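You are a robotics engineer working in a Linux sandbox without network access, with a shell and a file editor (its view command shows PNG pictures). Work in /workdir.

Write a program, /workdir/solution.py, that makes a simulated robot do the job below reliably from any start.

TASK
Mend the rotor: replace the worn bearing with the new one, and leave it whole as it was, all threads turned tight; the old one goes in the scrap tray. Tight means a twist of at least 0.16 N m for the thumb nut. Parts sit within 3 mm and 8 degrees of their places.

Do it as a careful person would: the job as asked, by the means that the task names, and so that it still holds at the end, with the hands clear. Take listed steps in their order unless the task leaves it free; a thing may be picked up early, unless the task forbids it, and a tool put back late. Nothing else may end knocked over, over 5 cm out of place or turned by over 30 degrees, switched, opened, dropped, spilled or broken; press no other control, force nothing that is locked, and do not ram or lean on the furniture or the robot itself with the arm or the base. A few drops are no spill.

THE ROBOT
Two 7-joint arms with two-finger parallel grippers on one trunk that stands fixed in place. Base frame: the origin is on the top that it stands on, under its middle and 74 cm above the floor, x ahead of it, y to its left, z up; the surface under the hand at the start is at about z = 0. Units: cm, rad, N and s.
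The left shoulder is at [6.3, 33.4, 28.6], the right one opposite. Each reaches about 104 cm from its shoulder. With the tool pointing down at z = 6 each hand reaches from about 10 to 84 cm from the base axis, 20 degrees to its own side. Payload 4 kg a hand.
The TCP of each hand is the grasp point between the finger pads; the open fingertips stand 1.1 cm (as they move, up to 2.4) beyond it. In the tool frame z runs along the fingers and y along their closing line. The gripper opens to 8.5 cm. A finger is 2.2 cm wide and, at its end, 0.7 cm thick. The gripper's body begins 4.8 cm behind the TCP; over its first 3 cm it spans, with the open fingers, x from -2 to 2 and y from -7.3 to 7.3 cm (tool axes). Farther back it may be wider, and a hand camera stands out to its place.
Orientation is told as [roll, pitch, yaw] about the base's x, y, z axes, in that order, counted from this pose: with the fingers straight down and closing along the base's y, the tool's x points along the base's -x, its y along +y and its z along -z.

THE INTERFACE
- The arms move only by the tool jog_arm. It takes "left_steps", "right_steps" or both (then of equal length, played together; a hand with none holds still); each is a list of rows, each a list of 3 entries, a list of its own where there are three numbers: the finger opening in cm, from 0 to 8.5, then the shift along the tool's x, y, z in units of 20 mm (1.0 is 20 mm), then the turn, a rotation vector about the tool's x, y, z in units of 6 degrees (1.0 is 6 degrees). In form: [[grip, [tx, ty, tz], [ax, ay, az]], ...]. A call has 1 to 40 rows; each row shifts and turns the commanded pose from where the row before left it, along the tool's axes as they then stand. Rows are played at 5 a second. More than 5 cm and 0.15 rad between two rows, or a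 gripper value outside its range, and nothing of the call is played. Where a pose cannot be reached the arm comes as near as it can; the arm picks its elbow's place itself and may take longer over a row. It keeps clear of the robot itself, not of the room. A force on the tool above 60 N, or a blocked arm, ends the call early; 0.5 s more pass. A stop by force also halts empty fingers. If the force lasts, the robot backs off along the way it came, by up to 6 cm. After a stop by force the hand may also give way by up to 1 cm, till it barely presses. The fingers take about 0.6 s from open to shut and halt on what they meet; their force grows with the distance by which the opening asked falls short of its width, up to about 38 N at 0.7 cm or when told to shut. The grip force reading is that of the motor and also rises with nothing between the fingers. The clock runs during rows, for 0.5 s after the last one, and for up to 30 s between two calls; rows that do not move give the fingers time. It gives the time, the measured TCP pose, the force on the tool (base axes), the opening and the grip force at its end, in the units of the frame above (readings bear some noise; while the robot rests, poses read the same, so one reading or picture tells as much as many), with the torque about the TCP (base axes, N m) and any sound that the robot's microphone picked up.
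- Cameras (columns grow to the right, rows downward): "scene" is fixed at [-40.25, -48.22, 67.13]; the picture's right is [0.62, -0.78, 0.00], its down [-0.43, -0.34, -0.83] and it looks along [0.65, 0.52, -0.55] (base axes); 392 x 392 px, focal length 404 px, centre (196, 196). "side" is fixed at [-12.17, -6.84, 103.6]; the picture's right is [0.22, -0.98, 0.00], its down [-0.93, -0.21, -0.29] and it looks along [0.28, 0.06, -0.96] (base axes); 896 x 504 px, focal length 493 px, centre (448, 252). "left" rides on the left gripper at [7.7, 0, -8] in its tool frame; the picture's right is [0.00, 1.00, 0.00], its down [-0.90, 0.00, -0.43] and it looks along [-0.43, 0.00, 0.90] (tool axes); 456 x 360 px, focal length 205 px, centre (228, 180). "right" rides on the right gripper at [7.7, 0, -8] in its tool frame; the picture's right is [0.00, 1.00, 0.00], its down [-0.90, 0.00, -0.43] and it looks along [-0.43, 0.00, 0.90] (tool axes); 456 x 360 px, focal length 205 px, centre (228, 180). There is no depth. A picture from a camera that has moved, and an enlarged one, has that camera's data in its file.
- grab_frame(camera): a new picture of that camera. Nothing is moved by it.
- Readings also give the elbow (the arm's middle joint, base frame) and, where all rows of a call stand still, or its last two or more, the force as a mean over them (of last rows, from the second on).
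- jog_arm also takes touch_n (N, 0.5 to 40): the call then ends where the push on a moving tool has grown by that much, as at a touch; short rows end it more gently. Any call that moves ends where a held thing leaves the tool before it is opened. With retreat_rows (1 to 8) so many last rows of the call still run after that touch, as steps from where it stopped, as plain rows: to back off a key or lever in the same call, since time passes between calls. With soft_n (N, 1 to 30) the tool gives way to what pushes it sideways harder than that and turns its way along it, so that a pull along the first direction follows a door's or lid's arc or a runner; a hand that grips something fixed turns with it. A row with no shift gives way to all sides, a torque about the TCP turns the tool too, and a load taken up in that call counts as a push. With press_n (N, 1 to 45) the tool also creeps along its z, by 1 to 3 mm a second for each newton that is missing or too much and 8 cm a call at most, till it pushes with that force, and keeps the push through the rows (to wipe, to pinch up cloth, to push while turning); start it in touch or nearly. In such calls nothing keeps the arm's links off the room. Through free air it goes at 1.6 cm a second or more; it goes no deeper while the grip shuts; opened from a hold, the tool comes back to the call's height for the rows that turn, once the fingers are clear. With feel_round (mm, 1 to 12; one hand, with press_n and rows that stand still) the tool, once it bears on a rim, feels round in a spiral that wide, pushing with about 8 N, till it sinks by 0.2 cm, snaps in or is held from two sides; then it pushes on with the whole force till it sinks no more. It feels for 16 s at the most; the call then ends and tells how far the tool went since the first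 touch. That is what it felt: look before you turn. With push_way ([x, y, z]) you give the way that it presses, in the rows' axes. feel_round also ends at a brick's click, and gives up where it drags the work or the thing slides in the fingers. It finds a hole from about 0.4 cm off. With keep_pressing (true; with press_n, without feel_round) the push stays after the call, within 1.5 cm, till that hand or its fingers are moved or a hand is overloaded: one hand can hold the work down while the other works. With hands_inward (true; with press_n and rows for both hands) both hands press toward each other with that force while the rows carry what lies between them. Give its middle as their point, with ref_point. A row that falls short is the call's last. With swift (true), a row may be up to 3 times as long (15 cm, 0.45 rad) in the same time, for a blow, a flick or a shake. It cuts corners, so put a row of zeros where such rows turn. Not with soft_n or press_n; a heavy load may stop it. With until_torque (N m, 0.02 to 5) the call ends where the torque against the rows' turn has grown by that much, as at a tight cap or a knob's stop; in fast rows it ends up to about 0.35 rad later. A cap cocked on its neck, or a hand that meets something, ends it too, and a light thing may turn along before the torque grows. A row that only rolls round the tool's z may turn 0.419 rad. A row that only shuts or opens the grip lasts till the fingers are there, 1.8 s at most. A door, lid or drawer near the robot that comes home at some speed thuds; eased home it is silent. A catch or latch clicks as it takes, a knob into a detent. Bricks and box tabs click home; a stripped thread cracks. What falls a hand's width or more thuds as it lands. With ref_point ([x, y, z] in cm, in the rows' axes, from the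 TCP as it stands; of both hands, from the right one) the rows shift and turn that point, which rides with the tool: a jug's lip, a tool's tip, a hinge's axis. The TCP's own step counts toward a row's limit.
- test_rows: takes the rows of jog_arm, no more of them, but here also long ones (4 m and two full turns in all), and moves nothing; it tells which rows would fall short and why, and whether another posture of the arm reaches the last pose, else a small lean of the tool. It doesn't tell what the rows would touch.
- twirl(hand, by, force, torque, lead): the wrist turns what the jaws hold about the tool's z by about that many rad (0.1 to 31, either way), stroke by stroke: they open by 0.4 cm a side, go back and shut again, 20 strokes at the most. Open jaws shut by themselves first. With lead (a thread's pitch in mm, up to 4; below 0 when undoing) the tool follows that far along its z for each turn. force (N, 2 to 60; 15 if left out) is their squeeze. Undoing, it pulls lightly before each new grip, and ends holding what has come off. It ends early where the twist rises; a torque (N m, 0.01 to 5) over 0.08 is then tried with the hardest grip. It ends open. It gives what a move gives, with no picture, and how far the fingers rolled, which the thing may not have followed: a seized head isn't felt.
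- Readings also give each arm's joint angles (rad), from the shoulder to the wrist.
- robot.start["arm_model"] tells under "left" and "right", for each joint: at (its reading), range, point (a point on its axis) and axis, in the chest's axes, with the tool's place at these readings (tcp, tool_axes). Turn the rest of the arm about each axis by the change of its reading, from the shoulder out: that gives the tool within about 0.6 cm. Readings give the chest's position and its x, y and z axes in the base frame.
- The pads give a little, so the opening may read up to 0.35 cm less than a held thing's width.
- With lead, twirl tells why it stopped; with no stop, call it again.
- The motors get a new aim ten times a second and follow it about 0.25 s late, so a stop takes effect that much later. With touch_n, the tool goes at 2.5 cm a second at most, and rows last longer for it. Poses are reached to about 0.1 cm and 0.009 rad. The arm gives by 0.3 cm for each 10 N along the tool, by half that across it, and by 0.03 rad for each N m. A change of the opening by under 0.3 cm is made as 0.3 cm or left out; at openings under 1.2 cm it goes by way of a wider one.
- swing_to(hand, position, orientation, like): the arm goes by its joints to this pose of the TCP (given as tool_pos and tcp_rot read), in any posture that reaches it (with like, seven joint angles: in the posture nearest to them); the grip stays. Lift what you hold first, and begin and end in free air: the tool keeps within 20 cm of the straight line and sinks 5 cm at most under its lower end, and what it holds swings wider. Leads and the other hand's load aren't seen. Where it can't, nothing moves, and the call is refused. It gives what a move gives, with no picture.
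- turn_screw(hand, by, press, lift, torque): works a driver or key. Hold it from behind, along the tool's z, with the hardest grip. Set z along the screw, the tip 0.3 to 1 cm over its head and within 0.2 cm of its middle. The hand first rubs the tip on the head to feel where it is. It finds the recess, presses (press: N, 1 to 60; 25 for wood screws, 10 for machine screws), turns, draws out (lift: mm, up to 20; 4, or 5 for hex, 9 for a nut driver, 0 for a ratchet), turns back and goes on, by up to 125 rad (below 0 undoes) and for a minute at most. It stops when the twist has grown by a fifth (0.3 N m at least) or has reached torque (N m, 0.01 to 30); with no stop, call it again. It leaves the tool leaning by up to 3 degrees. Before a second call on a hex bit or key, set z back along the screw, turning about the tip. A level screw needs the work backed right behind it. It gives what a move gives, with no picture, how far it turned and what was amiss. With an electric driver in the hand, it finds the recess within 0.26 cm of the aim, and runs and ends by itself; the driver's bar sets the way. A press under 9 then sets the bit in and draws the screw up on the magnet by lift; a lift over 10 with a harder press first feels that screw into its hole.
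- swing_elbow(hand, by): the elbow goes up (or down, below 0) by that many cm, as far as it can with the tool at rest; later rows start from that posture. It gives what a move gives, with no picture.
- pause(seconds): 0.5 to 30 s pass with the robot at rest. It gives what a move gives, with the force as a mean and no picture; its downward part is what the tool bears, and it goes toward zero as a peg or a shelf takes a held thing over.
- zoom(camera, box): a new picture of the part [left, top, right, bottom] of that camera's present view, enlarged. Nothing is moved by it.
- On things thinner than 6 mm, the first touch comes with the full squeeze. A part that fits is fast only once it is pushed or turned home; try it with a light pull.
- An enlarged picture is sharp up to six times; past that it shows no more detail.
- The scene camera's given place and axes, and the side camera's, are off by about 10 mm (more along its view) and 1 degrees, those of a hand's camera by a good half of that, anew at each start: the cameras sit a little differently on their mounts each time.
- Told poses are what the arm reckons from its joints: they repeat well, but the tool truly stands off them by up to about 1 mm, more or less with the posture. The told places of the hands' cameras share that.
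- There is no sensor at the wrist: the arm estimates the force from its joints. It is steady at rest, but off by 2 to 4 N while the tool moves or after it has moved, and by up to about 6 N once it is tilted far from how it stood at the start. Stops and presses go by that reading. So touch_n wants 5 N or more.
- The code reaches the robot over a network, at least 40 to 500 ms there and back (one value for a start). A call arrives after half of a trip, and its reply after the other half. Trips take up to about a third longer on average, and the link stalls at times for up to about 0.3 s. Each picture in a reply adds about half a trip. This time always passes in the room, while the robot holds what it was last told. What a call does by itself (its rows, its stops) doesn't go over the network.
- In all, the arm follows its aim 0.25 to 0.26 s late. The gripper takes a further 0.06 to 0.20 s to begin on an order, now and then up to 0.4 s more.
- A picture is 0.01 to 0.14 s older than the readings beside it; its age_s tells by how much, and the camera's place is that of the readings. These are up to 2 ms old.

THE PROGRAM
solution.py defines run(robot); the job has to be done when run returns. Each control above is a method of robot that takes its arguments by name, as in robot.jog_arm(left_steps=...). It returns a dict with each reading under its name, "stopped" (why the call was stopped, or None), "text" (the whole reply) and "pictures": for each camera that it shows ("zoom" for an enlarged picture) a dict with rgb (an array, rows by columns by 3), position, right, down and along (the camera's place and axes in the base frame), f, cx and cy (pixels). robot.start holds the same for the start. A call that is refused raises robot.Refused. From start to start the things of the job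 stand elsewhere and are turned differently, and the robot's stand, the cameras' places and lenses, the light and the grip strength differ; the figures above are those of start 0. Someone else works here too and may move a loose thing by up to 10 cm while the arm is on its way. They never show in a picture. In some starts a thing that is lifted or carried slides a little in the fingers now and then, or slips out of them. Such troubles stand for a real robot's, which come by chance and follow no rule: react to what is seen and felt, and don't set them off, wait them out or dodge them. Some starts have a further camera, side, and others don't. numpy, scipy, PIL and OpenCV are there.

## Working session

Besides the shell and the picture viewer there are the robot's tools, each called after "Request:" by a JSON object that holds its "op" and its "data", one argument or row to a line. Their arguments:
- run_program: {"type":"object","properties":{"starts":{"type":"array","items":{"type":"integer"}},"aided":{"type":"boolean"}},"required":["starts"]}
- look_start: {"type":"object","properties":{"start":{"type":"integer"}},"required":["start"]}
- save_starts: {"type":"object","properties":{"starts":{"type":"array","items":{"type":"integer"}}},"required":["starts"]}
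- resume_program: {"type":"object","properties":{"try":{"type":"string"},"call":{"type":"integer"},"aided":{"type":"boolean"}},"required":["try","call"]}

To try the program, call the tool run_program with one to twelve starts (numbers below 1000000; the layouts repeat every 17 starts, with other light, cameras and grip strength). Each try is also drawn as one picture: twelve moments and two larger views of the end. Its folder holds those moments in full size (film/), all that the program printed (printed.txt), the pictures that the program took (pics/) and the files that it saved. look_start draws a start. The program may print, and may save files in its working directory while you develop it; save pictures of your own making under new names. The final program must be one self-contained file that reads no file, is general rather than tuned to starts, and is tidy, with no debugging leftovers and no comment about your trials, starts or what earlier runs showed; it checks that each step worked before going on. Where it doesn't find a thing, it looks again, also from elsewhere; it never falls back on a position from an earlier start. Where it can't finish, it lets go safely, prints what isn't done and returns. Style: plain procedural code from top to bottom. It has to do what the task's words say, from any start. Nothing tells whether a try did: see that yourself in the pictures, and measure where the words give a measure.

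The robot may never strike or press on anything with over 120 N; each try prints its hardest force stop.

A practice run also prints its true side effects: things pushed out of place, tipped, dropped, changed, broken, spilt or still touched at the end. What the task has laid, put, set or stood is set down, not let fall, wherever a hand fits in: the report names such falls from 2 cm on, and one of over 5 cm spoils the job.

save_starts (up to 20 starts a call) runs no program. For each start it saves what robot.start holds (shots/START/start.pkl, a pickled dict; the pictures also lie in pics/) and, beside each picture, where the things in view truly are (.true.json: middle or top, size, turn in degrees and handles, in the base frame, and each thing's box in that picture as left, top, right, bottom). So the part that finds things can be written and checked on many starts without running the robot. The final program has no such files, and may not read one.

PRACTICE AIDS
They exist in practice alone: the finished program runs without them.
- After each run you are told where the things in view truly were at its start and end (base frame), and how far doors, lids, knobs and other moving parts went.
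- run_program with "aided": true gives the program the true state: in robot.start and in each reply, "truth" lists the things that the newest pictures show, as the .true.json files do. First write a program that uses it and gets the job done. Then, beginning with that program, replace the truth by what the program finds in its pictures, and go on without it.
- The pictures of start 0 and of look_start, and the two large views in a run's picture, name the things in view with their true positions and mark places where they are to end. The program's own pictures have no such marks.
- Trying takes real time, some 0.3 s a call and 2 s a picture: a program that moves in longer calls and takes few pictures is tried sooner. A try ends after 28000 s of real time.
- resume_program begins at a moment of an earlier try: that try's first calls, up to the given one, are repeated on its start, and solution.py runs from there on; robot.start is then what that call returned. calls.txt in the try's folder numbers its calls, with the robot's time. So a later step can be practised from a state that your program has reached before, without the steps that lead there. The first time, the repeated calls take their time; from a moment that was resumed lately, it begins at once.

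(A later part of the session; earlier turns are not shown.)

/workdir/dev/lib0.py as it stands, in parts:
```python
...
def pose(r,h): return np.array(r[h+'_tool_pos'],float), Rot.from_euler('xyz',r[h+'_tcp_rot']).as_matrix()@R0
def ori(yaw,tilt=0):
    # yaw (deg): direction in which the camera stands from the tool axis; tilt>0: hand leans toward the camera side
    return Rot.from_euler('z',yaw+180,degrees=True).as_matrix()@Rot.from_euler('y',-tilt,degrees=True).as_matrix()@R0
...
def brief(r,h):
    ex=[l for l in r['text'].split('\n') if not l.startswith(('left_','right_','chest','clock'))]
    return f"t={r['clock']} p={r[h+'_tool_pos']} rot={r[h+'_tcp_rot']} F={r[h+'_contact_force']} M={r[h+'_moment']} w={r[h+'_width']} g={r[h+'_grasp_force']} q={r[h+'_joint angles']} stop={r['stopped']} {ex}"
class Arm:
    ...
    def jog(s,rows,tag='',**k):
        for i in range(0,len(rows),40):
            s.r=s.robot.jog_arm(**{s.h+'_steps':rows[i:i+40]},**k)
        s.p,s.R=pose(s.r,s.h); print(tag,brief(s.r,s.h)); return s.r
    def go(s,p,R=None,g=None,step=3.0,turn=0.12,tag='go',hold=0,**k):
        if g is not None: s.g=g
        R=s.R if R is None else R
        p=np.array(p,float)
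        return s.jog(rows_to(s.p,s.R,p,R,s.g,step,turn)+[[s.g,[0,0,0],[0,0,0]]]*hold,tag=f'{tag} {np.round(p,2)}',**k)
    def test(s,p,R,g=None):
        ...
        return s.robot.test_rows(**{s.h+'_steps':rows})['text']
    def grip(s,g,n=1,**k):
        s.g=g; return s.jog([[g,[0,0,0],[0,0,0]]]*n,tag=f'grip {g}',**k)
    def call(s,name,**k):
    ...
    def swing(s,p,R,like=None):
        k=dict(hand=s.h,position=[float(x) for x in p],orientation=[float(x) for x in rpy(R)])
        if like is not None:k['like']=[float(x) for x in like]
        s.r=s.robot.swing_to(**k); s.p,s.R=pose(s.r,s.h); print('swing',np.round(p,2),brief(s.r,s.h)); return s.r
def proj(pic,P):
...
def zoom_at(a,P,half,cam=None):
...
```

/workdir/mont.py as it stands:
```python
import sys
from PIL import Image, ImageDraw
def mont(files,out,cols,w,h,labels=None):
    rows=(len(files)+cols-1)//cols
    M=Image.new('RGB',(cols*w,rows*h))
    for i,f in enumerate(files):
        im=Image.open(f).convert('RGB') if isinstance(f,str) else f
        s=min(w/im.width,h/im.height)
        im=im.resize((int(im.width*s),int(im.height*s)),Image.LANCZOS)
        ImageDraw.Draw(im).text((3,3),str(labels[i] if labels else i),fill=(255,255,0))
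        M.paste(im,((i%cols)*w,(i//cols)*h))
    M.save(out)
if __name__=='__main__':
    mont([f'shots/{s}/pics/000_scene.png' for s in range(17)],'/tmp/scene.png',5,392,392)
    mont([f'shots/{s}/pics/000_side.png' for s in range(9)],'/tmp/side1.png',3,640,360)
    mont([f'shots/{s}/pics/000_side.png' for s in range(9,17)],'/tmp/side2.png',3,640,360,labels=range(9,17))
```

```bash
cd /workdir; head -10 runs/004_start0/printed.txt | sed 's/q=\[[^]]*\]//; s/\["right joints.*//' ; cat > dev/show.py <<'E'
import sys,glob; sys.path.insert(0,'/workdir')
from mont import mont
d=sys.argv[1]; lo=int(sys.argv[2]) if len(sys.argv)>2 else 1; hi=int(sys.argv[3]) if len(sys.argv)>3 else 9999
cols=int(sys.argv[4]) if len(sys.argv)>4 else 3
w=int(sys.argv[5]) if len(sys.argv)>5 else 600
f=[x for x in sorted(glob.glob(glob.glob(f'/workdir/runs/{d}*')[0]+'/pics/*.png')) if lo<=int(x.split('/')[-1].split('_')[0])<=hi]
print(len(f))
mont(f,'/tmp/a.png',cols,w,int(w*360/456),labels=[x.split('/')[-1] for x in f])
E
python3 dev/show.py 004
```

```text
swing [ 24 -12  26] t=10.0 p=[23.95, -12.04, 26.0] rot=[-0.002, 0.002, 3.141] F=[2.5, -0.3, 1.1] M=[0.15, 0.55, 0.13] w=8.52 g=0.1  stop=None []
go [ 24. -12.   4.] t=12.8 p=[24.0, -12.05, 3.97] rot=[0.004, -0.002, -3.142] F=[0.3, -0.6, 0.9] M=[-0.01, 0.22, 0.01] w=0.0 g=28.0  stop=None 
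go [ 24. -12.   1.] t=17.3 p=[23.99, -12.01, 2.41] rot=[0.004, -0.002, -3.142] F=[1.2, 0.7, 1.4] M=[-0.19, 0.3, 0.06] w=0.0 g=28.2  stop=stopped in row 18 (right hand): the force on the tool changed by as much as was asked; the commanded pose now lies on the row's line, as far along as the tool got 
grip 0.0 t=18.8 p=[24.0, -11.99, 2.41] rot=[0.004, -0.002, -3.142] F=[1.6, 0.8, 1.0] M=[-0.16, 0.34, 0.05] w=0.0 g=29.1  stop=None 
go [ 24. -12.   5.] t=19.9 p=[23.99, -11.95, 4.97] rot=[-0.003, 0.005, -3.141] F=[1.4, 0.2, -0.5] M=[-0.12, 0.16, 0.11] w=0.0 g=28.6  stop=None 
go [ 24. -12.   4.] t=21.5 p=[24.02, -12.1, 4.05] rot=[-0.002, -0.007, -3.142] F=[0.3, -0.2, 1.0] M=[-0.01, 0.15, 0.17] w=4.24 g=0.0  stop=None 
go [ 24. -12.   1.] t=26.6 p=[23.99, -12.05, 2.24] rot=[-0.002, -0.007, -3.14] F=[0.0, -0.4, 1.8] M=[0.05, 0.16, 0.23] w=4.24 g=0.0  stop=stopped in row 21 (right hand): the force on the tool changed by as much as was asked; the commanded pose now lies on the row's line, as far along as the tool got 
grip 4.2 t=28.2 p=[23.99, -12.05, 2.24] rot=[-0.002, -0.007, -3.142] F=[0.0, -0.8, 1.5] M=[0.1, 0.19, 0.22] w=4.24 g=0.1  stop=None 
go [ 24. -12.   5.] t=29.3 p=[24.0, -12.0, 5.02] rot=[-0.002, 0.005, -3.14] F=[1.3, 0.6, -0.9] M=[-0.01, 0.29, 0.11] w=4.24 g=0.0  stop=None 
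go [26. -5. 10.] t=31.2 p=[25.97, -5.05, 10.0] rot=[0.007, -0.527, 3.138] F=[0.5, 0.0, -0.5] M=[-0.17, 0.2, -0.02] w=8.52 g=0.0  stop=None 
10
```

View /tmp/a.png

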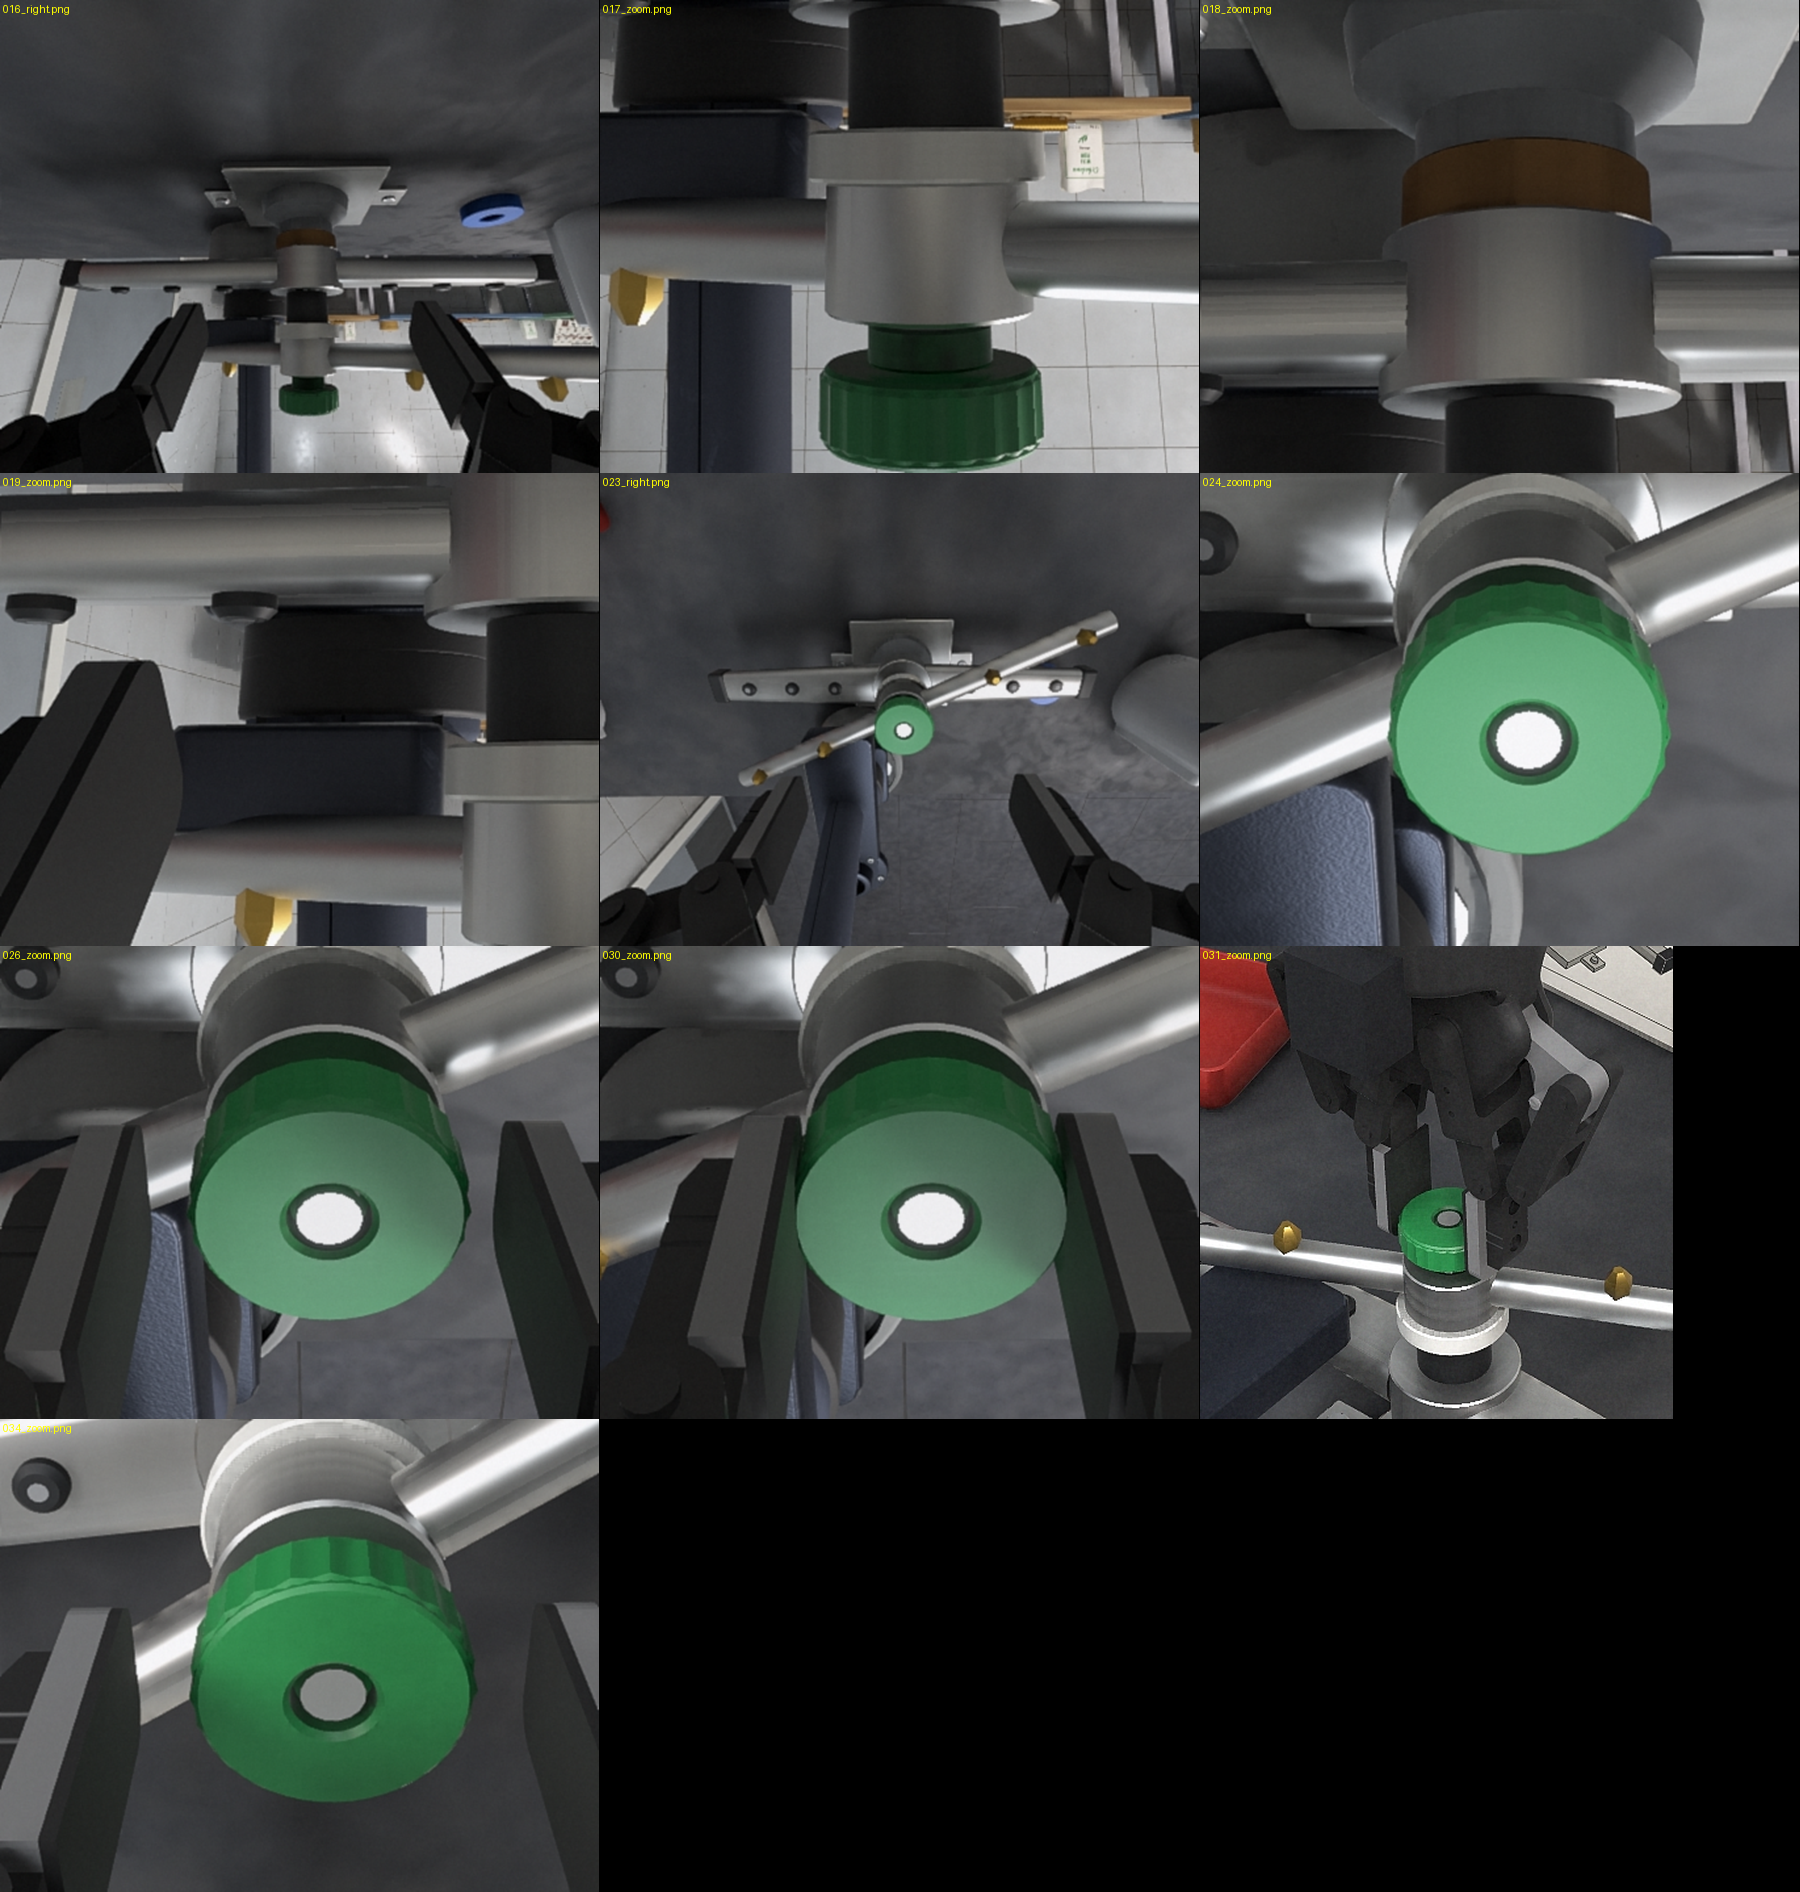

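```bash
cd /workdir; python3 - <<'E'
s=open('dev/lib0.py').read()
s=s.replace('''        s.p,s.R=pose(s.r,s.h); print(tag,brief(s.r,s.h)); return s.r
''','''        for g,t,w in rows:
            s.p=s.p+s.R@np.array(t)*2; s.R=s.R@Rot.from_rotvec(np.array(w)*np.radians(6)).as_matrix()
        if s.r['stopped'] or k.get('press_n') or k.get('soft_n'): s.p,s.R=pose(s.r,s.h)
        if tag is not None: print(tag,brief(s.r,s.h))
        return s.r
''')
s=s.replace("s.r=s.robot.swing_to(**k); s.p,s.R=pose(s.r,s.h);","s.r=s.robot.swing_to(**k); s.p,s.R=np.array(p,float),R;")
s=s.replace(''' q={r[h+'_joint angles']} stop={r['stopped']} {ex}"''',''' {(r['stopped'] or '')[:230]} {ex or ''}"''')
s=s.replace("('left_','right_','chest','clock')","('left_','right_','chest','clock','right joints','left joints')")
s=s.replace("tag=f'{tag} {np.round(p,2)}'","tag=None if tag is None else f'{tag} {np.round(p,2)}'")
s=s.replace("def grip(s,g,n=1,**k):","def grip(s,g,n=1,tag='grip',**k):").replace("tag=f'grip {g}'","tag=tag")
s+='''
def tru(r,*names):
    for t in r.get('truth',[]):
        if t['name'] in names: print('   TRUE',t['name'],t.get('centre'),t['yaw'],t.get('tilt'),t.get('foot_top_z'))
'''
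open('dev/lib0.py','w').write(s)
E
cat > solution.py <<'E'
import sys,time; sys.path.insert(0,'/workdir/dev')
from lib0 import *
def run(robot):
    t0=time.time()
    a=Arm(robot,'right')
    a.swing([20,-8,26],ori(0,0))
    a.go([9.8,-5,20],ori(-80,0),g=4.6)
    z=15.1
    a.go([9.8,-5,z],hold=2,step=1)
    for i in range(30):
        a.grip(2.5,tag=None)
        z+=0.0556
        a.go([9.8,-5,z],ori(80,0),turn=0.3,tag=f'stroke {i}')
        a.go([9.8,-5,z+0.3],step=0.1,hold=2,tag='  pull')
        tru(a.r,'thumb nut')
        if a.r['right_contact_force'][2]>-3.5 and pose(a.r,'right')[0][2]>z+0.22:
            print('off'); break
        a.go([9.8,-5,z],step=0.15,tag=None)
        a.grip(4.4,tag=None)
        a.go([9.8,-5,z],ori(-80,0),turn=0.4,tag=None)
    zoom_at(a,[9.8,-5,13.9],5,'scene')
    print(time.time()-t0)
E
```

```text
(no output)
```

Request:
{"op": "run_program", "data": {
  "starts": [0],
  "aided": true
}}

```text
start 0: the program ran to its end; ended at 193 s after 85 calls; force stops 0; side effects: wa nut is still touched; picture: runs/005_start0/film.png
truly, at the start (base frame, cm): new bearing middle [7.6, -20.1, 0.6], turned -156.0 degrees; wash arm middle [9.8, -5.0, 6.0], turned -90.0 degrees; spacer middle [9.8, -5.0, 8.3], turned -90.0 degrees; slide ring middle [9.8, -5.0, 9.7], turned -90.0 degrees; rinse arm middle [9.8, -5.0, 11.3], turned -65.0 degrees; thumb nut middle [9.8, -5.0, 13.1], turned -90.0 degrees; worn bearing middle [9.8, -5.0, 4.1], turned -90.0 degrees; scrap tray top [24.9, 25.9, 0.4], turned -76.0 degrees; leaflet middle [47.8, 3.0, 13.3], turned -95.0 degrees; lid middle [50.3, -55.0, 10.6], turned -84.0 degrees; soda crystals tub middle [50.3, -55.0, 5.4], turned -84.0 degrees
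truly, at the end (base frame, cm): new bearing middle [7.6, -20.1, 0.6], turned -156.0 degrees; wash arm middle [9.8, -5.0, 6.0], turned -90.0 degrees; spacer middle [9.8, -5.0, 8.3], turned -90.0 degrees; slide ring middle [9.8, -5.0, 9.7], turned -90.0 degrees; rinse arm middle [9.8, -5.0, 11.3], turned -65.0 degrees; thumb nut middle [9.8, -5.0, 14.3], turned -14.0 degrees; worn bearing middle [9.8, -5.0, 4.1], turned -90.0 degrees; scrap tray top [24.9, 25.9, 0.4], turned -76.0 degrees; leaflet middle [47.8, 3.0, 13.3], turned -95.0 degrees; scrap tray middle [24.9, 25.9, 1.3], turned -76.0 degrees
, -10.3] M=[-0.05, 0.24, 0.15] w=3.28 g=37.5  
   TRUE thumb nut [9.8, -5.0, 13.5] -54.0 0 [12.7, 14.4]
stroke 7 [ 9.8  -5.   15.54] t=111.9 p=[9.8, -4.98, 15.97] rot=[-0.002, 0.003, -1.745] F=[0.2, 0.0, -0.2] M=[-0.05, 0.23, 0.07] w=3.4 g=37.0  
  pull [ 9.8  -5.   15.84] t=114.1 p=[9.8, -4.99, 15.98] rot=[-0.002, 0.004, -1.749] F=[0.9, 1.9, -10.8] M=[-0.03, 0.23, 0.11] w=3.4 g=37.1  
   TRUE thumb nut [9.8, -5.0, 13.6] 106.0 0 [12.7, 14.4]
stroke 8 [ 9.8 -5.  15.6] t=125.0 p=[9.8, -5.0, 16.08] rot=[0.0, 0.004, -1.749] F=[0.9, -0.6, -0.4] M=[0.16, 0.45, 0.01] w=3.36 g=36.8  
  pull [ 9.8 -5.  15.9] t=127.0 p=[9.8, -5.0, 16.08] rot=[0.0, 0.004, -1.749] F=[1.6, 1.3, -10.7] M=[0.21, 0.41, 0.01] w=3.36 g=37.8  
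   TRUE thumb nut [9.8, -5.0, 13.7] -94.0 0 [12.8, 14.5]
stroke 9 [ 9.8  -5.   15.66] t=138.3 p=[9.82, -4.97, 16.15] rot=[0.004, -0.002, -1.749] F=[-0.6, 0.4, -0.5] M=[-0.01, 0.09, 0.05] w=3.28 g=37.4  
  pull [ 9.8  -5.   15.96] t=140.2 p=[9.83, -4.97, 16.15] rot=[-0.002, -0.003, -1.75] F=[0.3, 2.0, -10.4] M=[-0.02, 0.21, 0.07] w=3.28 g=37.8  
   TRUE thumb nut [9.8, -5.0, 13.7] 66.0 0 [12.9, 14.6]
stroke 10 [ 9.8  -5.   15.71] t=151.2 p=[9.82, -5.01, 16.23] rot=[-0.002, 0.002, -1.747] F=[1.4, -0.9, -0.4] M=[0.06, 0.27, 0.1] w=3.4 g=37.8  
  pull [ 9.8  -5.   16.01] t=153.1 p=[9.82, -5.01, 16.24] rot=[-0.002, 0.001, -1.749] F=[1.4, 0.8, -10.7] M=[0.1, 0.24, 0.15] w=3.4 g=37.2  
   TRUE thumb nut [9.8, -5.0, 13.8] -134.0 0 [12.9, 14.6]
stroke 11 [ 9.8  -5.   15.77] t=164.1 p=[9.81, -5.0, 16.34] rot=[0.0, 0.002, -1.747] F=[1.3, -1.4, 1.7] M=[0.1, 0.44, 0.07] w=3.36 g=36.6  
  pull [ 9.8  -5.   16.07] t=166.0 p=[9.81, -5.0, 16.34] rot=[0.0, 0.004, -1.749] F=[1.5, 1.0, -9.4] M=[0.13, 0.43, 0.12] w=3.36 g=37.1  
   TRUE thumb nut [9.8, -5.0, 13.9] 26.0 0 [13.0, 14.7]
stroke 12 [ 9.8  -5.   15.82] t=177.3 p=[9.82, -5.0, 16.45] rot=[0.0, 0.003, -1.745] F=[0.4, -1.6, 0.0] M=[0.04, 0.28, 0.16] w=3.28 g=36.9  
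  pull [ 9.8  -5.   16.12] t=179.2 p=[9.81, -5.01, 16.45] rot=[0.0, 0.003, -1.747] F=[1.2, 0.3, -10.5] M=[0.08, 0.25, 0.17] w=3.28 g=37.0  
   TRUE thumb nut [9.8, -5.0, 13.9] -174.0 0 [13.1, 14.8]
stroke 13 [ 9.8  -5.   15.88] t=190.7 p=[9.88, -4.97, 16.53] rot=[-0.002, -0.003, -1.747] F=[0.0, 1.2, -0.1] M=[-0.33, 0.08, 0.13] w=3.4 g=37.5  
  pull [ 9.8  -5.   16.18] t=192.5 p=[9.81, -4.98, 16.85] rot=[0.0, -0.003, -1.75] F=[1.3, 0.4, -0.6] M=[-0.14, 0.34, 0.0] w=3.4 g=37.2  
   TRUE thumb nut [9.8, -5.0, 14.3] -14.0 0 [13.4, 15.2]
off
528.4083366394043
```

```bash
cd /workdir; cat runs/005_start0/printed.txt | cut -c1-200
```

```text
swing [20 -8 26] t=10.5 p=[19.97, -8.01, 26.0] rot=[0.002, 0.002, -3.137] F=[1.8, 0.0, 0.7] M=[-0.02, 0.32, 0.08] w=8.52 g=0.1  
go [ 9.8 -5.  20. ] t=13.8 p=[9.8, -4.97, 19.97] rot=[-0.005, 0.0, 1.747] F=[1.8, -0.7, -0.4] M=[0.12, 0.42, 0.06] w=4.6 g=0.1  
go [ 9.8 -5.  15.1] t=16.1 p=[9.83, -5.01, 15.07] rot=[-0.004, 0.0, 1.749] F=[0.9, -0.2, 0.7] M=[0.03, 0.21, 0.16] w=4.6 g=0.0  
stroke 0 [ 9.8  -5.   15.16] t=21.2 p=[9.82, -4.99, 15.17] rot=[0.004, 0.001, -1.747] F=[-0.7, -1.0, 1.0] M=[0.09, 0.22, 0.17] w=3.28 g=35.6  
  pull [ 9.8  -5.   15.46] t=23.1 p=[9.82, -4.99, 15.18] rot=[0.004, 0.001, -1.745] F=[0.2, 0.9, -9.3] M=[0.06, 0.28, 0.18] w=3.28 g=35.9  
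   TRUE thumb nut [9.8, -5.0, 13.1] 66.0 0 [12.3, 14.0]
stroke 1 [ 9.8  -5.   15.21] t=34.3 p=[9.82, -4.98, 15.3] rot=[-0.002, 0.002, -1.747] F=[0.4, 0.2, -0.3] M=[-0.01, 0.39, 0.15] w=3.4 g=37.6  
  pull [ 9.8  -5.   15.51] t=36.4 p=[9.82, -4.99, 15.3] rot=[-0.003, 0.003, -1.747] F=[0.6, 2.3, -10.6] M=[0.02, 0.35, 0.16] w=3.4 g=37.6  
   TRUE thumb nut [9.8, -5.0, 13.2] -134.0 0 [12.3, 14.0]
stroke 2 [ 9.8  -5.   15.27] t=47.3 p=[9.8, -5.02, 15.4] rot=[0.0, 0.002, -1.745] F=[0.2, -0.8, 0.4] M=[0.0, 0.19, 0.18] w=3.36 g=37.4  
  pull [ 9.8  -5.   15.57] t=49.4 p=[9.8, -5.02, 15.4] rot=[0.0, 0.003, -1.749] F=[0.2, 1.2, -10.4] M=[0.04, 0.16, 0.22] w=3.36 g=37.7  
   TRUE thumb nut [9.8, -5.0, 13.3] 26.0 0 [12.4, 14.1]
stroke 3 [ 9.8  -5.   15.32] t=60.3 p=[9.79, -4.97, 15.5] rot=[0.004, 0.0, -1.743] F=[0.5, -0.5, 0.5] M=[0.04, 0.29, 0.09] w=3.28 g=37.2  
  pull [ 9.8  -5.   15.62] t=62.2 p=[9.79, -4.97, 15.5] rot=[0.004, 0.0, -1.743] F=[1.1, 1.6, -10.4] M=[0.03, 0.27, 0.16] w=3.28 g=36.8  
   TRUE thumb nut [9.8, -5.0, 13.3] -174.0 0 [12.5, 14.2]
stroke 4 [ 9.8  -5.   15.38] t=73.2 p=[9.82, -4.96, 15.61] rot=[0.0, 0.004, -1.745] F=[0.2, 1.0, 0.7] M=[-0.16, 0.34, 0.03] w=3.4 g=37.4  
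  pull [ 9.8  -5.   15.68] t=75.1 p=[9.82, -4.96, 15.62] rot=[0.0, 0.005, -1.749] F=[1.0, 2.5, -10.1] M=[-0.11, 0.32, 0.06] w=3.4 g=36.8  
   TRUE thumb nut [9.8, -5.0, 13.4] -14.0 0 [12.5, 14.2]
stroke 5 [ 9.8  -5.   15.43] t=85.6 p=[9.82, -4.95, 15.71] rot=[-0.003, 0.0, -1.749] F=[-0.4, -0.2, 0.0] M=[-0.03, 0.1, 0.03] w=3.36 g=37.4  
  pull [ 9.8  -5.   15.73] t=87.5 p=[9.82, -4.95, 15.71] rot=[-0.003, 0.002, -1.751] F=[0.2, 1.2, -10.5] M=[0.01, 0.09, 0.05] w=3.36 g=37.2  
   TRUE thumb nut [9.8, -5.0, 13.5] 146.0 0 [12.6, 14.3]
stroke 6 [ 9.8  -5.   15.49] t=98.7 p=[9.78, -4.95, 15.86] rot=[0.004, 0.0, -1.747] F=[-1.3, 0.9, -0.4] M=[-0.18, 0.0, 0.14] w=3.28 g=37.0  
  pull [ 9.8  -5.   15.79] t=100.8 p=[9.78, -4.95, 15.86] rot=[0.004, 0.0, -1.747] F=[0.4, 1.6, -10.3] M=[-0.05, 0.24, 0.15] w=3.28 g=37.5  
   TRUE thumb nut [9.8, -5.0, 13.5] -54.0 0 [12.7, 14.4]
stroke 7 [ 9.8  -5.   15.54] t=111.9 p=[9.8, -4.98, 15.97] rot=[-0.002, 0.003, -1.745] F=[0.2, 0.0, -0.2] M=[-0.05, 0.23, 0.07] w=3.4 g=37.0  
  pull [ 9.8  -5.   15.84] t=114.1 p=[9.8, -4.99, 15.98] rot=[-0.002, 0.004, -1.749] F=[0.9, 1.9, -10.8] M=[-0.03, 0.23, 0.11] w=3.4 g=37.1  
   TRUE thumb nut [9.8, -5.0, 13.6] 106.0 0 [12.7, 14.4]
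stroke 8 [ 9.8 -5.  15.6] t=125.0 p=[9.8, -5.0, 16.08] rot=[0.0, 0.004, -1.749] F=[0.9, -0.6, -0.4] M=[0.16, 0.45, 0.01] w=3.36 g=36.8  
  pull [ 9.8 -5.  15.9] t=127.0 p=[9.8, -5.0, 16.08] rot=[0.0, 0.004, -1.749] F=[1.6, 1.3, -10.7] M=[0.21, 0.41, 0.01] w=3.36 g=37.8  
   TRUE thumb nut [9.8, -5.0, 13.7] -94.0 0 [12.8, 14.5]
stroke 9 [ 9.8  -5.   15.66] t=138.3 p=[9.82, -4.97, 16.15] rot=[0.004, -0.002, -1.749] F=[-0.6, 0.4, -0.5] M=[-0.01, 0.09, 0.05] w=3.28 g=37.4  
  pull [ 9.8  -5.   15.96] t=140.2 p=[9.83, -4.97, 16.15] rot=[-0.002, -0.003, -1.75] F=[0.3, 2.0, -10.4] M=[-0.02, 0.21, 0.07] w=3.28 g=37.8  
   TRUE thumb nut [9.8, -5.0, 13.7] 66.0 0 [12.9, 14.6]
stroke 10 [ 9.8  -5.   15.71] t=151.2 p=[9.82, -5.01, 16.23] rot=[-0.002, 0.002, -1.747] F=[1.4, -0.9, -0.4] M=[0.06, 0.27, 0.1] w=3.4 g=37.8  
  pull [ 9.8  -5.   16.01] t=153.1 p=[9.82, -5.01, 16.24] rot=[-0.002, 0.001, -1.749] F=[1.4, 0.8, -10.7] M=[0.1, 0.24, 0.15] w=3.4 g=37.2  
   TRUE thumb nut [9.8, -5.0, 13.8] -134.0 0 [12.9, 14.6]
stroke 11 [ 9.8  -5.   15.77] t=164.1 p=[9.81, -5.0, 16.34] rot=[0.0, 0.002, -1.747] F=[1.3, -1.4, 1.7] M=[0.1, 0.44, 0.07] w=3.36 g=36.6  
  pull [ 9.8  -5.   16.07] t=166.0 p=[9.81, -5.0, 16.34] rot=[0.0, 0.004, -1.749] F=[1.5, 1.0, -9.4] M=[0.13, 0.43, 0.12] w=3.36 g=37.1  
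   TRUE thumb nut [9.8, -5.0, 13.9] 26.0 0 [13.0, 14.7]
stroke 12 [ 9.8  -5.   15.82] t=177.3 p=[9.82, -5.0, 16.45] rot=[0.0, 0.003, -1.745] F=[0.4, -1.6, 0.0] M=[0.04, 0.28, 0.16] w=3.28 g=36.9  
  pull [ 9.8  -5.   16.12] t=179.2 p=[9.81, -5.01, 16.45] rot=[0.0, 0.003, -1.747] F=[1.2, 0.3, -10.5] M=[0.08, 0.25, 0.17] w=3.28 g=37.0  
   TRUE thumb nut [9.8, -5.0, 13.9] -174.0 0 [13.1, 14.8]
stroke 13 [ 9.8  -5.   15.88] t=190.7 p=[9.88, -4.97, 16.53] rot=[-0.002, -0.003, -1.747] F=[0.0, 1.2, -0.1] M=[-0.33, 0.08, 0.13] w=3.4 g=37.5  
  pull [ 9.8  -5.   16.18] t=192.5 p=[9.81, -4.98, 16.85] rot=[0.0, -0.003, -1.75] F=[1.3, 0.4, -0.6] M=[-0.14, 0.34, 0.0] w=3.4 g=37.2  
   TRUE thumb nut [9.8, -5.0, 14.3] -14.0 0 [13.4, 15.2]
off
528.4083366394043
```

```bash
cd /workdir; tail -3 runs/005_start0/calls.txt; cat > solution.py <<'E'
import sys,time; sys.path.insert(0,'/workdir/dev')
from lib0 import *
S=np.array([9.81,-4.99,0])
def Z(z,p=S): return np.array([p[0],p[1],z],float)
def run(robot):
    t0=time.time()
    a=Arm(robot,'right'); a.g=2.5
    def look(P,h): zoom_at(a,P,h); print('  real',round(time.time()-t0))
    a.go(Z(19)); a.go(Z(19),ori(0),turn=0.4,hold=1)
    look(Z(15),3.5)
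    a.go([17,-5,19],ori(0,25),hold=1); look(Z(13),2)
    def park(p,z,R,g,name):
        a.go(Z(a.p[2],p),R,step=4,turn=0.14,tag=None)
        a.go(Z(z+0.5,p),step=4,tag=None); tru(a.r,name)
        a.go(Z(z-0.4,p),step=0.15,touch_n=5,tag='touch')
        a.grip(g,tag='open'); 
        a.go(Z(z+5,p),hold=1,tag='up'); tru(a.r,name)
        robot.grab_frame(camera='right'); look(Z(1,p),3.5)
    park([28,-26],3.4,ori(0),4.6,'thumb nut')
    # rinse arm
    a.go([20,-12,20],tag=None,step=4); a.go(Z(17),ori(-65),g=4.6,hold=1,step=4,turn=0.14); look(Z(12.5),3)
    a.go(Z(13.1),step=2); a.grip(2.5)
    a.go(Z(17.6),step=1.5,hold=1); tru(a.r,'rinse arm'); look(Z(15),3.5)
    a.go([22,-5,17.6],tag=None)
    park([21,4],3.0,ori(-90),4.8,'rinse arm')
    # ring
    a.go([20,0,20],tag=None,step=4); a.go(Z(16),ori(0),g=5.2,hold=1,step=4,turn=0.14); look(Z(11.5),3.5)
    a.go(Z(11.45),step=2); a.grip(3.0)
    a.go(Z(17.2),step=1.5,hold=1); tru(a.r,'slide ring'); look(Z(14.5),3.5)
    park([34,-33],2.3,ori(0),5.2,'slide ring')
    # spacer
    a.go([20,-12,20],tag=None,step=4); a.go(Z(16),ori(0),g=4.0,hold=1,step=4,turn=0.14); look(Z(11),3.5)
    a.go(Z(10.4),step=2); a.grip(1.8)
    a.go(Z(18),step=1.5,hold=1); tru(a.r,'spacer'); look(Z(15),3.5)
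    park([26,-36],3.1,ori(0),4.0,'spacer')
    a.go([20,-12,20],tag=None,step=4); a.go([16,-5,12],ori(0,30),g=5.0,hold=1,step=4,turn=0.14); look(Z(12.5),2); look(Z(8),3)
    a.go([16,-5,20],ori(0,0),tag=None)
    a.go([9.81,-10,17],ori(-90),hold=1,turn=0.14); robot.grab_frame(camera='right'); look([9.8,-10,7],4)
    zoom_at(a,a.p+[0,-4,8],9,'scene')
E
```

```text
83 190.7 s jog_arm
84 192.5 s jog_arm
85 192.9 s zoom
```

Request:
{"op": "resume_program", "data": {
  "try": "005_start0",
  "call": 85,
  "aided": true
}}

```text
start 0: the program crashed; ended at 305 s after 63 calls; force stops 0; side effects: none; picture: runs/006_start0/film.png
truly, at the start (base frame, cm): new bearing middle [7.6, -20.1, 0.6], turned -156.0 degrees; wash arm middle [9.8, -5.0, 6.0], turned -90.0 degrees; spacer middle [9.8, -5.0, 8.3], turned -90.0 degrees; slide ring middle [9.8, -5.0, 9.7], turned -90.0 degrees; rinse arm middle [9.8, -5.0, 11.3], turned -65.0 degrees; thumb nut middle [9.8, -5.0, 13.1], turned -90.0 degrees; worn bearing middle [9.8, -5.0, 4.1], turned -90.0 degrees; scrap tray top [24.9, 25.9, 0.4], turned -76.0 degrees; leaflet middle [47.8, 3.0, 13.3], turned -95.0 degrees; lid middle [50.3, -55.0, 10.6], turned -84.0 degrees; soda crystals tub middle [50.3, -55.0, 5.4], turned -84.0 degrees
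truly, at the end (base frame, cm): new bearing middle [7.6, -20.1, 0.6], turned -156.0 degrees; wash arm middle [9.8, -4.9, 6.0], turned -105.0 degrees; spacer middle [9.8, -4.9, 8.3], turned -104.0 degrees; slide ring middle [26.2, -35.4, 0.4], turned -75.0 degrees; rinse arm middle [17.1, -10.0, 5.1], turned -13.0 degrees; thumb nut middle [28.4, -25.8, 0.9], turned -95.0 degrees; worn bearing middle [9.8, -4.9, 4.1], turned -104.0 degrees; scrap tray top [24.9, 25.9, 0.4], turned -76.0 degrees; leaflet middle [47.8, 3.0, 13.3], turned -95.0 degrees; scrap tray middle [24.9, 25.9, 1.3], turned -76.0 degrees
 pose now lies on the row's line, as far along as the tool got ["stopped in row 5 (right hand): the force on the tool changed by as much as was asked; the commanded pose now lies on the row's line, as far along as the tool got"]
open t=262.4 p=[34.03, -33.05, 2.39] rot=[0.017, 0.009, 3.135] F=[0.0, 1.2, 0.1] M=[-0.31, 0.06, 0.09] w=5.2 g=0.0  
up [ 34.  -33.    7.3] t=263.9 p=[33.99, -33.09, 7.31] rot=[0.017, 0.01, 3.135] F=[2.3, 0.1, 0.1] M=[-0.22, 0.55, 0.08] w=5.2 g=0.0  
   TRUE slide ring [9.7, -5.0, 9.7] -77.0 0 [9.3, 10.1]
  real 289
go [ 9.81 -4.99 16.  ] t=269.6 p=[9.78, -5.02, 15.94] rot=[0.004, -0.002, -3.14] F=[1.6, -1.1, 0.3] M=[0.09, 0.2, 0.17] w=4.0 g=0.0  
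  real 299
go [ 9.81 -4.99 10.4 ] t=271.6 p=[9.86, -5.18, 10.64] rot=[0.01, -0.005, -3.141] F=[2.8, -1.4, 9.7] M=[-0.42, 0.29, 0.19] w=4.08 g=3.2  
grip t=273.0 p=[9.89, -4.94, 10.65] rot=[-0.002, -0.003, -3.14] F=[2.5, 0.3, 8.0] M=[-0.03, 0.34, 0.21] w=3.84 g=38.3  
go [ 9.81 -4.99 18.  ] t=275.4 p=[9.86, -5.05, 18.01] rot=[0.0, -0.003, -3.14] F=[0.8, -0.7, -0.5] M=[0.14, 0.15, 0.1] w=3.84 g=37.7  
   TRUE spacer [9.8, -4.9, 8.3] -104.0 0 [7.3, 9.3]
  real 331
   TRUE spacer [9.8, -4.9, 8.3] -104.0 0 [7.3, 9.3]
touch [ 26.  -36.    2.7] t=287.5 p=[26.29, -36.04, 8.69] rot=[0.002, -0.007, 3.14] F=[2.0, 0.2, 0.7] M=[0.01, 0.4, 0.19] w=3.84 g=37.9  
open t=289.2 p=[26.3, -36.05, 8.69] rot=[0.002, -0.007, 3.14] F=[1.9, 0.3, 0.8] M=[-0.01, 0.38, 0.19] w=4.04 g=0.2  
up [ 26.  -36.    8.1] t=291.5 p=[26.16, -36.03, 14.01] rot=[0.002, -0.002, 3.14] F=[1.0, 0.7, -0.7] M=[0.06, 0.15, 0.19] w=4.04 g=0.1  
   TRUE spacer [9.8, -4.9, 8.3] -104.0 0 [7.3, 9.3]
  real 378
go [16. -5. 12.] t=297.1 p=[16.15, -5.08, 17.88] rot=[0.002, -0.522, -3.142] F=[-1.3, 0.3, -1.0] M=[-0.15, -0.11, 0.13] w=5.04 g=0.2  
  real 389
  real 391
go [  9.81 -10.    17.  ] t=303.7 p=[9.91, -10.12, 22.91] rot=[-0.005, 0.0, 1.569] F=[2.3, 2.0, -0.1] M=[-0.28, 0.55, 0.28] w=5.04 g=0.0  
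  real 406
Traceback (most recent call last):
  File "solution.py", line 39, in run
    zoom_at(a,a.p+[0,-4,8],9,'scene')
    ~~~~~~~^^^^^^^^^^^^^^^^^^^^^^^^^^
  File "/workdir/dev/lib0.py", line 66, in zoom_at
    pic=a.robot.start['pictures'][cam]; H,W=pic['rgb'].shape[:2]
        ~~~~~~~~~~~~~~~~~~~~~~~~~^^^^^
KeyError: 'scene'
```

```bash
cd /workdir; cat runs/006*/printed.txt | cut -c1-190; python3 dev/show.py 006 1 999 4 480
```

```text
go [ 9.81 -4.99 19.  ] t=194.3 p=[9.8, -4.97, 19.05] rot=[0.0, 0.002, -1.751] F=[0.5, 0.7, -1.5] M=[-0.07, 0.18, 0.08] w=3.4 g=36.9  
go [ 9.81 -4.99 19.  ] t=196.7 p=[9.81, -4.95, 19.01] rot=[0.0, 0.001, -3.138] F=[-0.1, 0.6, -0.2] M=[-0.14, 0.11, 0.19] w=3.4 g=37.4  
  real 14
go [17. -5. 19.] t=199.4 p=[16.99, -4.97, 19.04] rot=[-0.002, -0.437, -3.14] F=[-0.1, 1.6, 0.9] M=[-0.46, -0.06, 0.27] w=3.4 g=38.2  
  real 22
   TRUE thumb nut [28.0, -25.9, 1.4] -94.0 0 [0.5, 2.2]
touch [ 28. -26.   3.] t=210.0 p=[28.09, -25.93, 3.9] rot=[0.0, -0.007, -3.14] F=[1.2, 0.2, -0.8] M=[0.02, 0.34, 0.11] w=3.4 g=37.2  
open t=211.3 p=[28.09, -25.93, 3.9] rot=[0.0, -0.007, -3.14] F=[1.2, 0.3, -0.5] M=[-0.01, 0.35, 0.11] w=4.56 g=0.1  
up [ 28.  -26.    8.4] t=213.8 p=[28.12, -25.97, 9.28] rot=[-0.002, -0.005, -3.14] F=[2.4, 0.1, -0.2] M=[-0.12, 0.41, 0.08] w=4.56 g=0.1  
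   TRUE thumb nut [28.4, -25.8, 0.9] -95.0 0 [0.0, 1.7]
  real 66
go [ 9.81 -4.99 17.  ] t=219.9 p=[9.92, -4.89, 18.06] rot=[0.004, -0.005, 2.011] F=[1.1, -0.8, -0.6] M=[0.09, 0.32, 0.11] w=4.56 g=0.1  
  real 79
go [ 9.81 -4.99 13.1 ] t=221.7 p=[9.95, -4.95, 14.21] rot=[0.005, -0.005, 2.013] F=[0.6, 0.2, 2.4] M=[-0.16, 0.08, 0.02] w=4.56 g=0.1  
grip t=227.6 p=[10.07, -4.88, 14.45] rot=[0.0, -0.007, 2.013] F=[2.1, 1.4, 8.6] M=[-0.13, -0.02, 0.1] w=2.48 g=0.4  
go [ 9.81 -4.99 17.6 ] t=229.4 p=[9.95, -4.9, 18.65] rot=[0.004, -0.007, 2.012] F=[-0.5, 0.9, 0.0] M=[-0.11, 0.16, -0.03] w=2.48 g=0.1  
   TRUE rinse arm [9.8, -5.0, 11.3] -65.0 0 [10.1, 12.6]
  real 178
   TRUE rinse arm [9.8, -5.0, 11.3] -65.0 0 [10.1, 12.6]
touch [21.   4.   2.6] t=237.8 p=[21.01, 4.06, 3.61] rot=[0.005, 0.002, 1.576] F=[1.0, 0.2, 0.8] M=[-0.14, 0.16, 0.26] w=2.48 g=0.1  
open t=239.3 p=[21.01, 4.07, 3.63] rot=[0.005, 0.002, 1.576] F=[1.2, 0.1, 0.7] M=[-0.14, 0.19, 0.26] w=4.76 g=0.0  
up [21.  4.  8.] t=240.8 p=[21.1, 4.04, 9.06] rot=[0.005, 0.0, 1.576] F=[1.1, 0.6, -0.8] M=[-0.08, 0.23, 0.13] w=4.76 g=0.0  
   TRUE rinse arm [9.8, -5.0, 11.3] -65.0 0 [10.1, 12.6]
  real 202
go [ 9.81 -4.99 16.  ] t=247.2 p=[9.9, -4.92, 17.15] rot=[0.0, -0.009, -3.14] F=[2.0, 0.4, -0.2] M=[0.05, 0.32, 0.06] w=5.16 g=0.0  
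  real 214
go [ 9.81 -4.99 11.45] t=249.8 p=[9.97, -4.89, 13.73] rot=[0.005, -0.007, 3.14] F=[-1.5, -5.9, 37.5] M=[-0.44, 0.12, 0.1] w=5.16 g=14.2  
grip t=251.6 p=[10.43, -4.99, 13.88] rot=[0.028, 0.014, 3.133] F=[-1.0, -0.5, 8.1] M=[0.01, 0.28, 0.14] w=3.32 g=15.1 stopped in row 1 (right hand): the held thing left the tool; the command
go [ 9.81 -4.99 17.2 ] t=253.3 p=[9.9, -5.04, 16.95] rot=[0.028, 0.018, 3.131] F=[4.8, 0.5, -3.5] M=[-0.28, 0.32, 0.09] w=3.28 g=17.8  
   TRUE slide ring [9.7, -5.0, 9.7] -83.0 0 [9.3, 10.1]
  real 258
   TRUE slide ring [9.7, -5.0, 9.7] -77.0 0 [9.3, 10.1]
touch [ 34.  -33.    1.9] t=260.9 p=[33.98, -32.97, 2.39] rot=[0.017, 0.009, 3.135] F=[0.9, 0.5, 1.3] M=[-0.14, 0.22, 0.15] w=3.12 g=0.1 stopped in row 5 (right hand): the force on the tool 
open t=262.4 p=[34.03, -33.05, 2.39] rot=[0.017, 0.009, 3.135] F=[0.0, 1.2, 0.1] M=[-0.31, 0.06, 0.09] w=5.2 g=0.0  
up [ 34.  -33.    7.3] t=263.9 p=[33.99, -33.09, 7.31] rot=[0.017, 0.01, 3.135] F=[2.3, 0.1, 0.1] M=[-0.22, 0.55, 0.08] w=5.2 g=0.0  
   TRUE slide ring [9.7, -5.0, 9.7] -77.0 0 [9.3, 10.1]
  real 289
go [ 9.81 -4.99 16.  ] t=269.6 p=[9.78, -5.02, 15.94] rot=[0.004, -0.002, -3.14] F=[1.6, -1.1, 0.3] M=[0.09, 0.2, 0.17] w=4.0 g=0.0  
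  real 299
go [ 9.81 -4.99 10.4 ] t=271.6 p=[9.86, -5.18, 10.64] rot=[0.01, -0.005, -3.141] F=[2.8, -1.4, 9.7] M=[-0.42, 0.29, 0.19] w=4.08 g=3.2  
grip t=273.0 p=[9.89, -4.94, 10.65] rot=[-0.002, -0.003, -3.14] F=[2.5, 0.3, 8.0] M=[-0.03, 0.34, 0.21] w=3.84 g=38.3  
go [ 9.81 -4.99 18.  ] t=275.4 p=[9.86, -5.05, 18.01] rot=[0.0, -0.003, -3.14] F=[0.8, -0.7, -0.5] M=[0.14, 0.15, 0.1] w=3.84 g=37.7  
   TRUE spacer [9.8, -4.9, 8.3] -104.0 0 [7.3, 9.3]
  real 331
   TRUE spacer [9.8, -4.9, 8.3] -104.0 0 [7.3, 9.3]
touch [ 26.  -36.    2.7] t=287.5 p=[26.29, -36.04, 8.69] rot=[0.002, -0.007, 3.14] F=[2.0, 0.2, 0.7] M=[0.01, 0.4, 0.19] w=3.84 g=37.9  
open t=289.2 p=[26.3, -36.05, 8.69] rot=[0.002, -0.007, 3.14] F=[1.9, 0.3, 0.8] M=[-0.01, 0.38, 0.19] w=4.04 g=0.2  
up [ 26.  -36.    8.1] t=291.5 p=[26.16, -36.03, 14.01] rot=[0.002, -0.002, 3.14] F=[1.0, 0.7, -0.7] M=[0.06, 0.15, 0.19] w=4.04 g=0.1  
   TRUE spacer [9.8, -4.9, 8.3] -104.0 0 [7.3, 9.3]
  real 378
go [16. -5. 12.] t=297.1 p=[16.15, -5.08, 17.88] rot=[0.002, -0.522, -3.142] F=[-1.3, 0.3, -1.0] M=[-0.15, -0.11, 0.13] w=5.04 g=0.2  
  real 389
  real 391
go [  9.81 -10.    17.  ] t=303.7 p=[9.91, -10.12, 22.91] rot=[-0.005, 0.0, 1.569] F=[2.3, 2.0, -0.1] M=[-0.28, 0.55, 0.28] w=5.04 g=0.0  
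  real 406
Traceback (most recent call last):
  File "solution.py", line 39, in run
    zoom_at(a,a.p+[0,-4,8],9,'scene')
    ~~~~~~~^^^^^^^^^^^^^^^^^^^^^^^^^^
  File "/workdir/dev/lib0.py", line 66, in zoom_at
    pic=a.robot.start['pictures'][cam]; H,W=pic['rgb'].shape[:2]
        ~~~~~~~~~~~~~~~~~~~~~~~~~^^^^^
KeyError: 'scene'
21
```

```bash
cd /workdir; sed -n 84,150p runs/006*/calls.txt | tr '\n' ';'; ls runs/006*
```

```text
84 192.5 s jog_arm;85 192.9 s zoom;86 194.3 s jog_arm;87 196.7 s jog_arm;88 197.1 s zoom;89 199.4 s jog_arm;90 199.8 s zoom;91 202.1 s jog_arm;92 207.7 s jog_arm;93 210.0 s jog_arm;94 211.3 s jog_arm;95 213.8 s jog_arm;96 214.2 s grab_frame;97 214.9 s zoom;98 217.0 s jog_arm;99 219.9 s jog_arm;100 220.3 s zoom;101 221.7 s jog_arm;102 227.6 s jog_arm;103 229.4 s jog_arm;104 229.8 s zoom;105 231.9 s jog_arm;106 233.6 s jog_arm;107 235.5 s jog_arm;108 237.8 s jog_arm;109 239.3 s jog_arm;110 240.8 s jog_arm;111 241.2 s grab_frame;112 241.8 s zoom;113 243.7 s jog_arm;114 247.2 s jog_arm;115 247.6 s zoom;116 249.8 s jog_arm;117 251.6 s jog_arm;118 253.3 s jog_arm;119 253.8 s zoom;120 255.6 s jog_arm;121 259.0 s jog_arm;122 260.9 s jog_arm;123 262.4 s jog_arm;124 263.9 s jog_arm;125 264.2 s grab_frame;126 264.8 s zoom;127 267.6 s jog_arm;128 269.6 s jog_arm;129 270.0 s zoom;130 271.6 s jog_arm;131 273.0 s jog_arm;132 275.4 s jog_arm;133 275.9 s zoom;134 279.6 s jog_arm;135 285.0 s jog_arm;136 287.5 s jog_arm;137 289.2 s jog_arm;138 291.5 s jog_arm;139 291.9 s grab_frame;140 292.5 s zoom;141 295.0 s jog_arm;142 297.1 s jog_arm;143 297.5 s zoom;144 298.1 s zoom;145 300.2 s jog_arm;146 303.7 s jog_arm;147 304.1 s grab_frame;148 304.7 s zoom;calls.txt
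film
film.png
pics
printed.txt
solution.py
```

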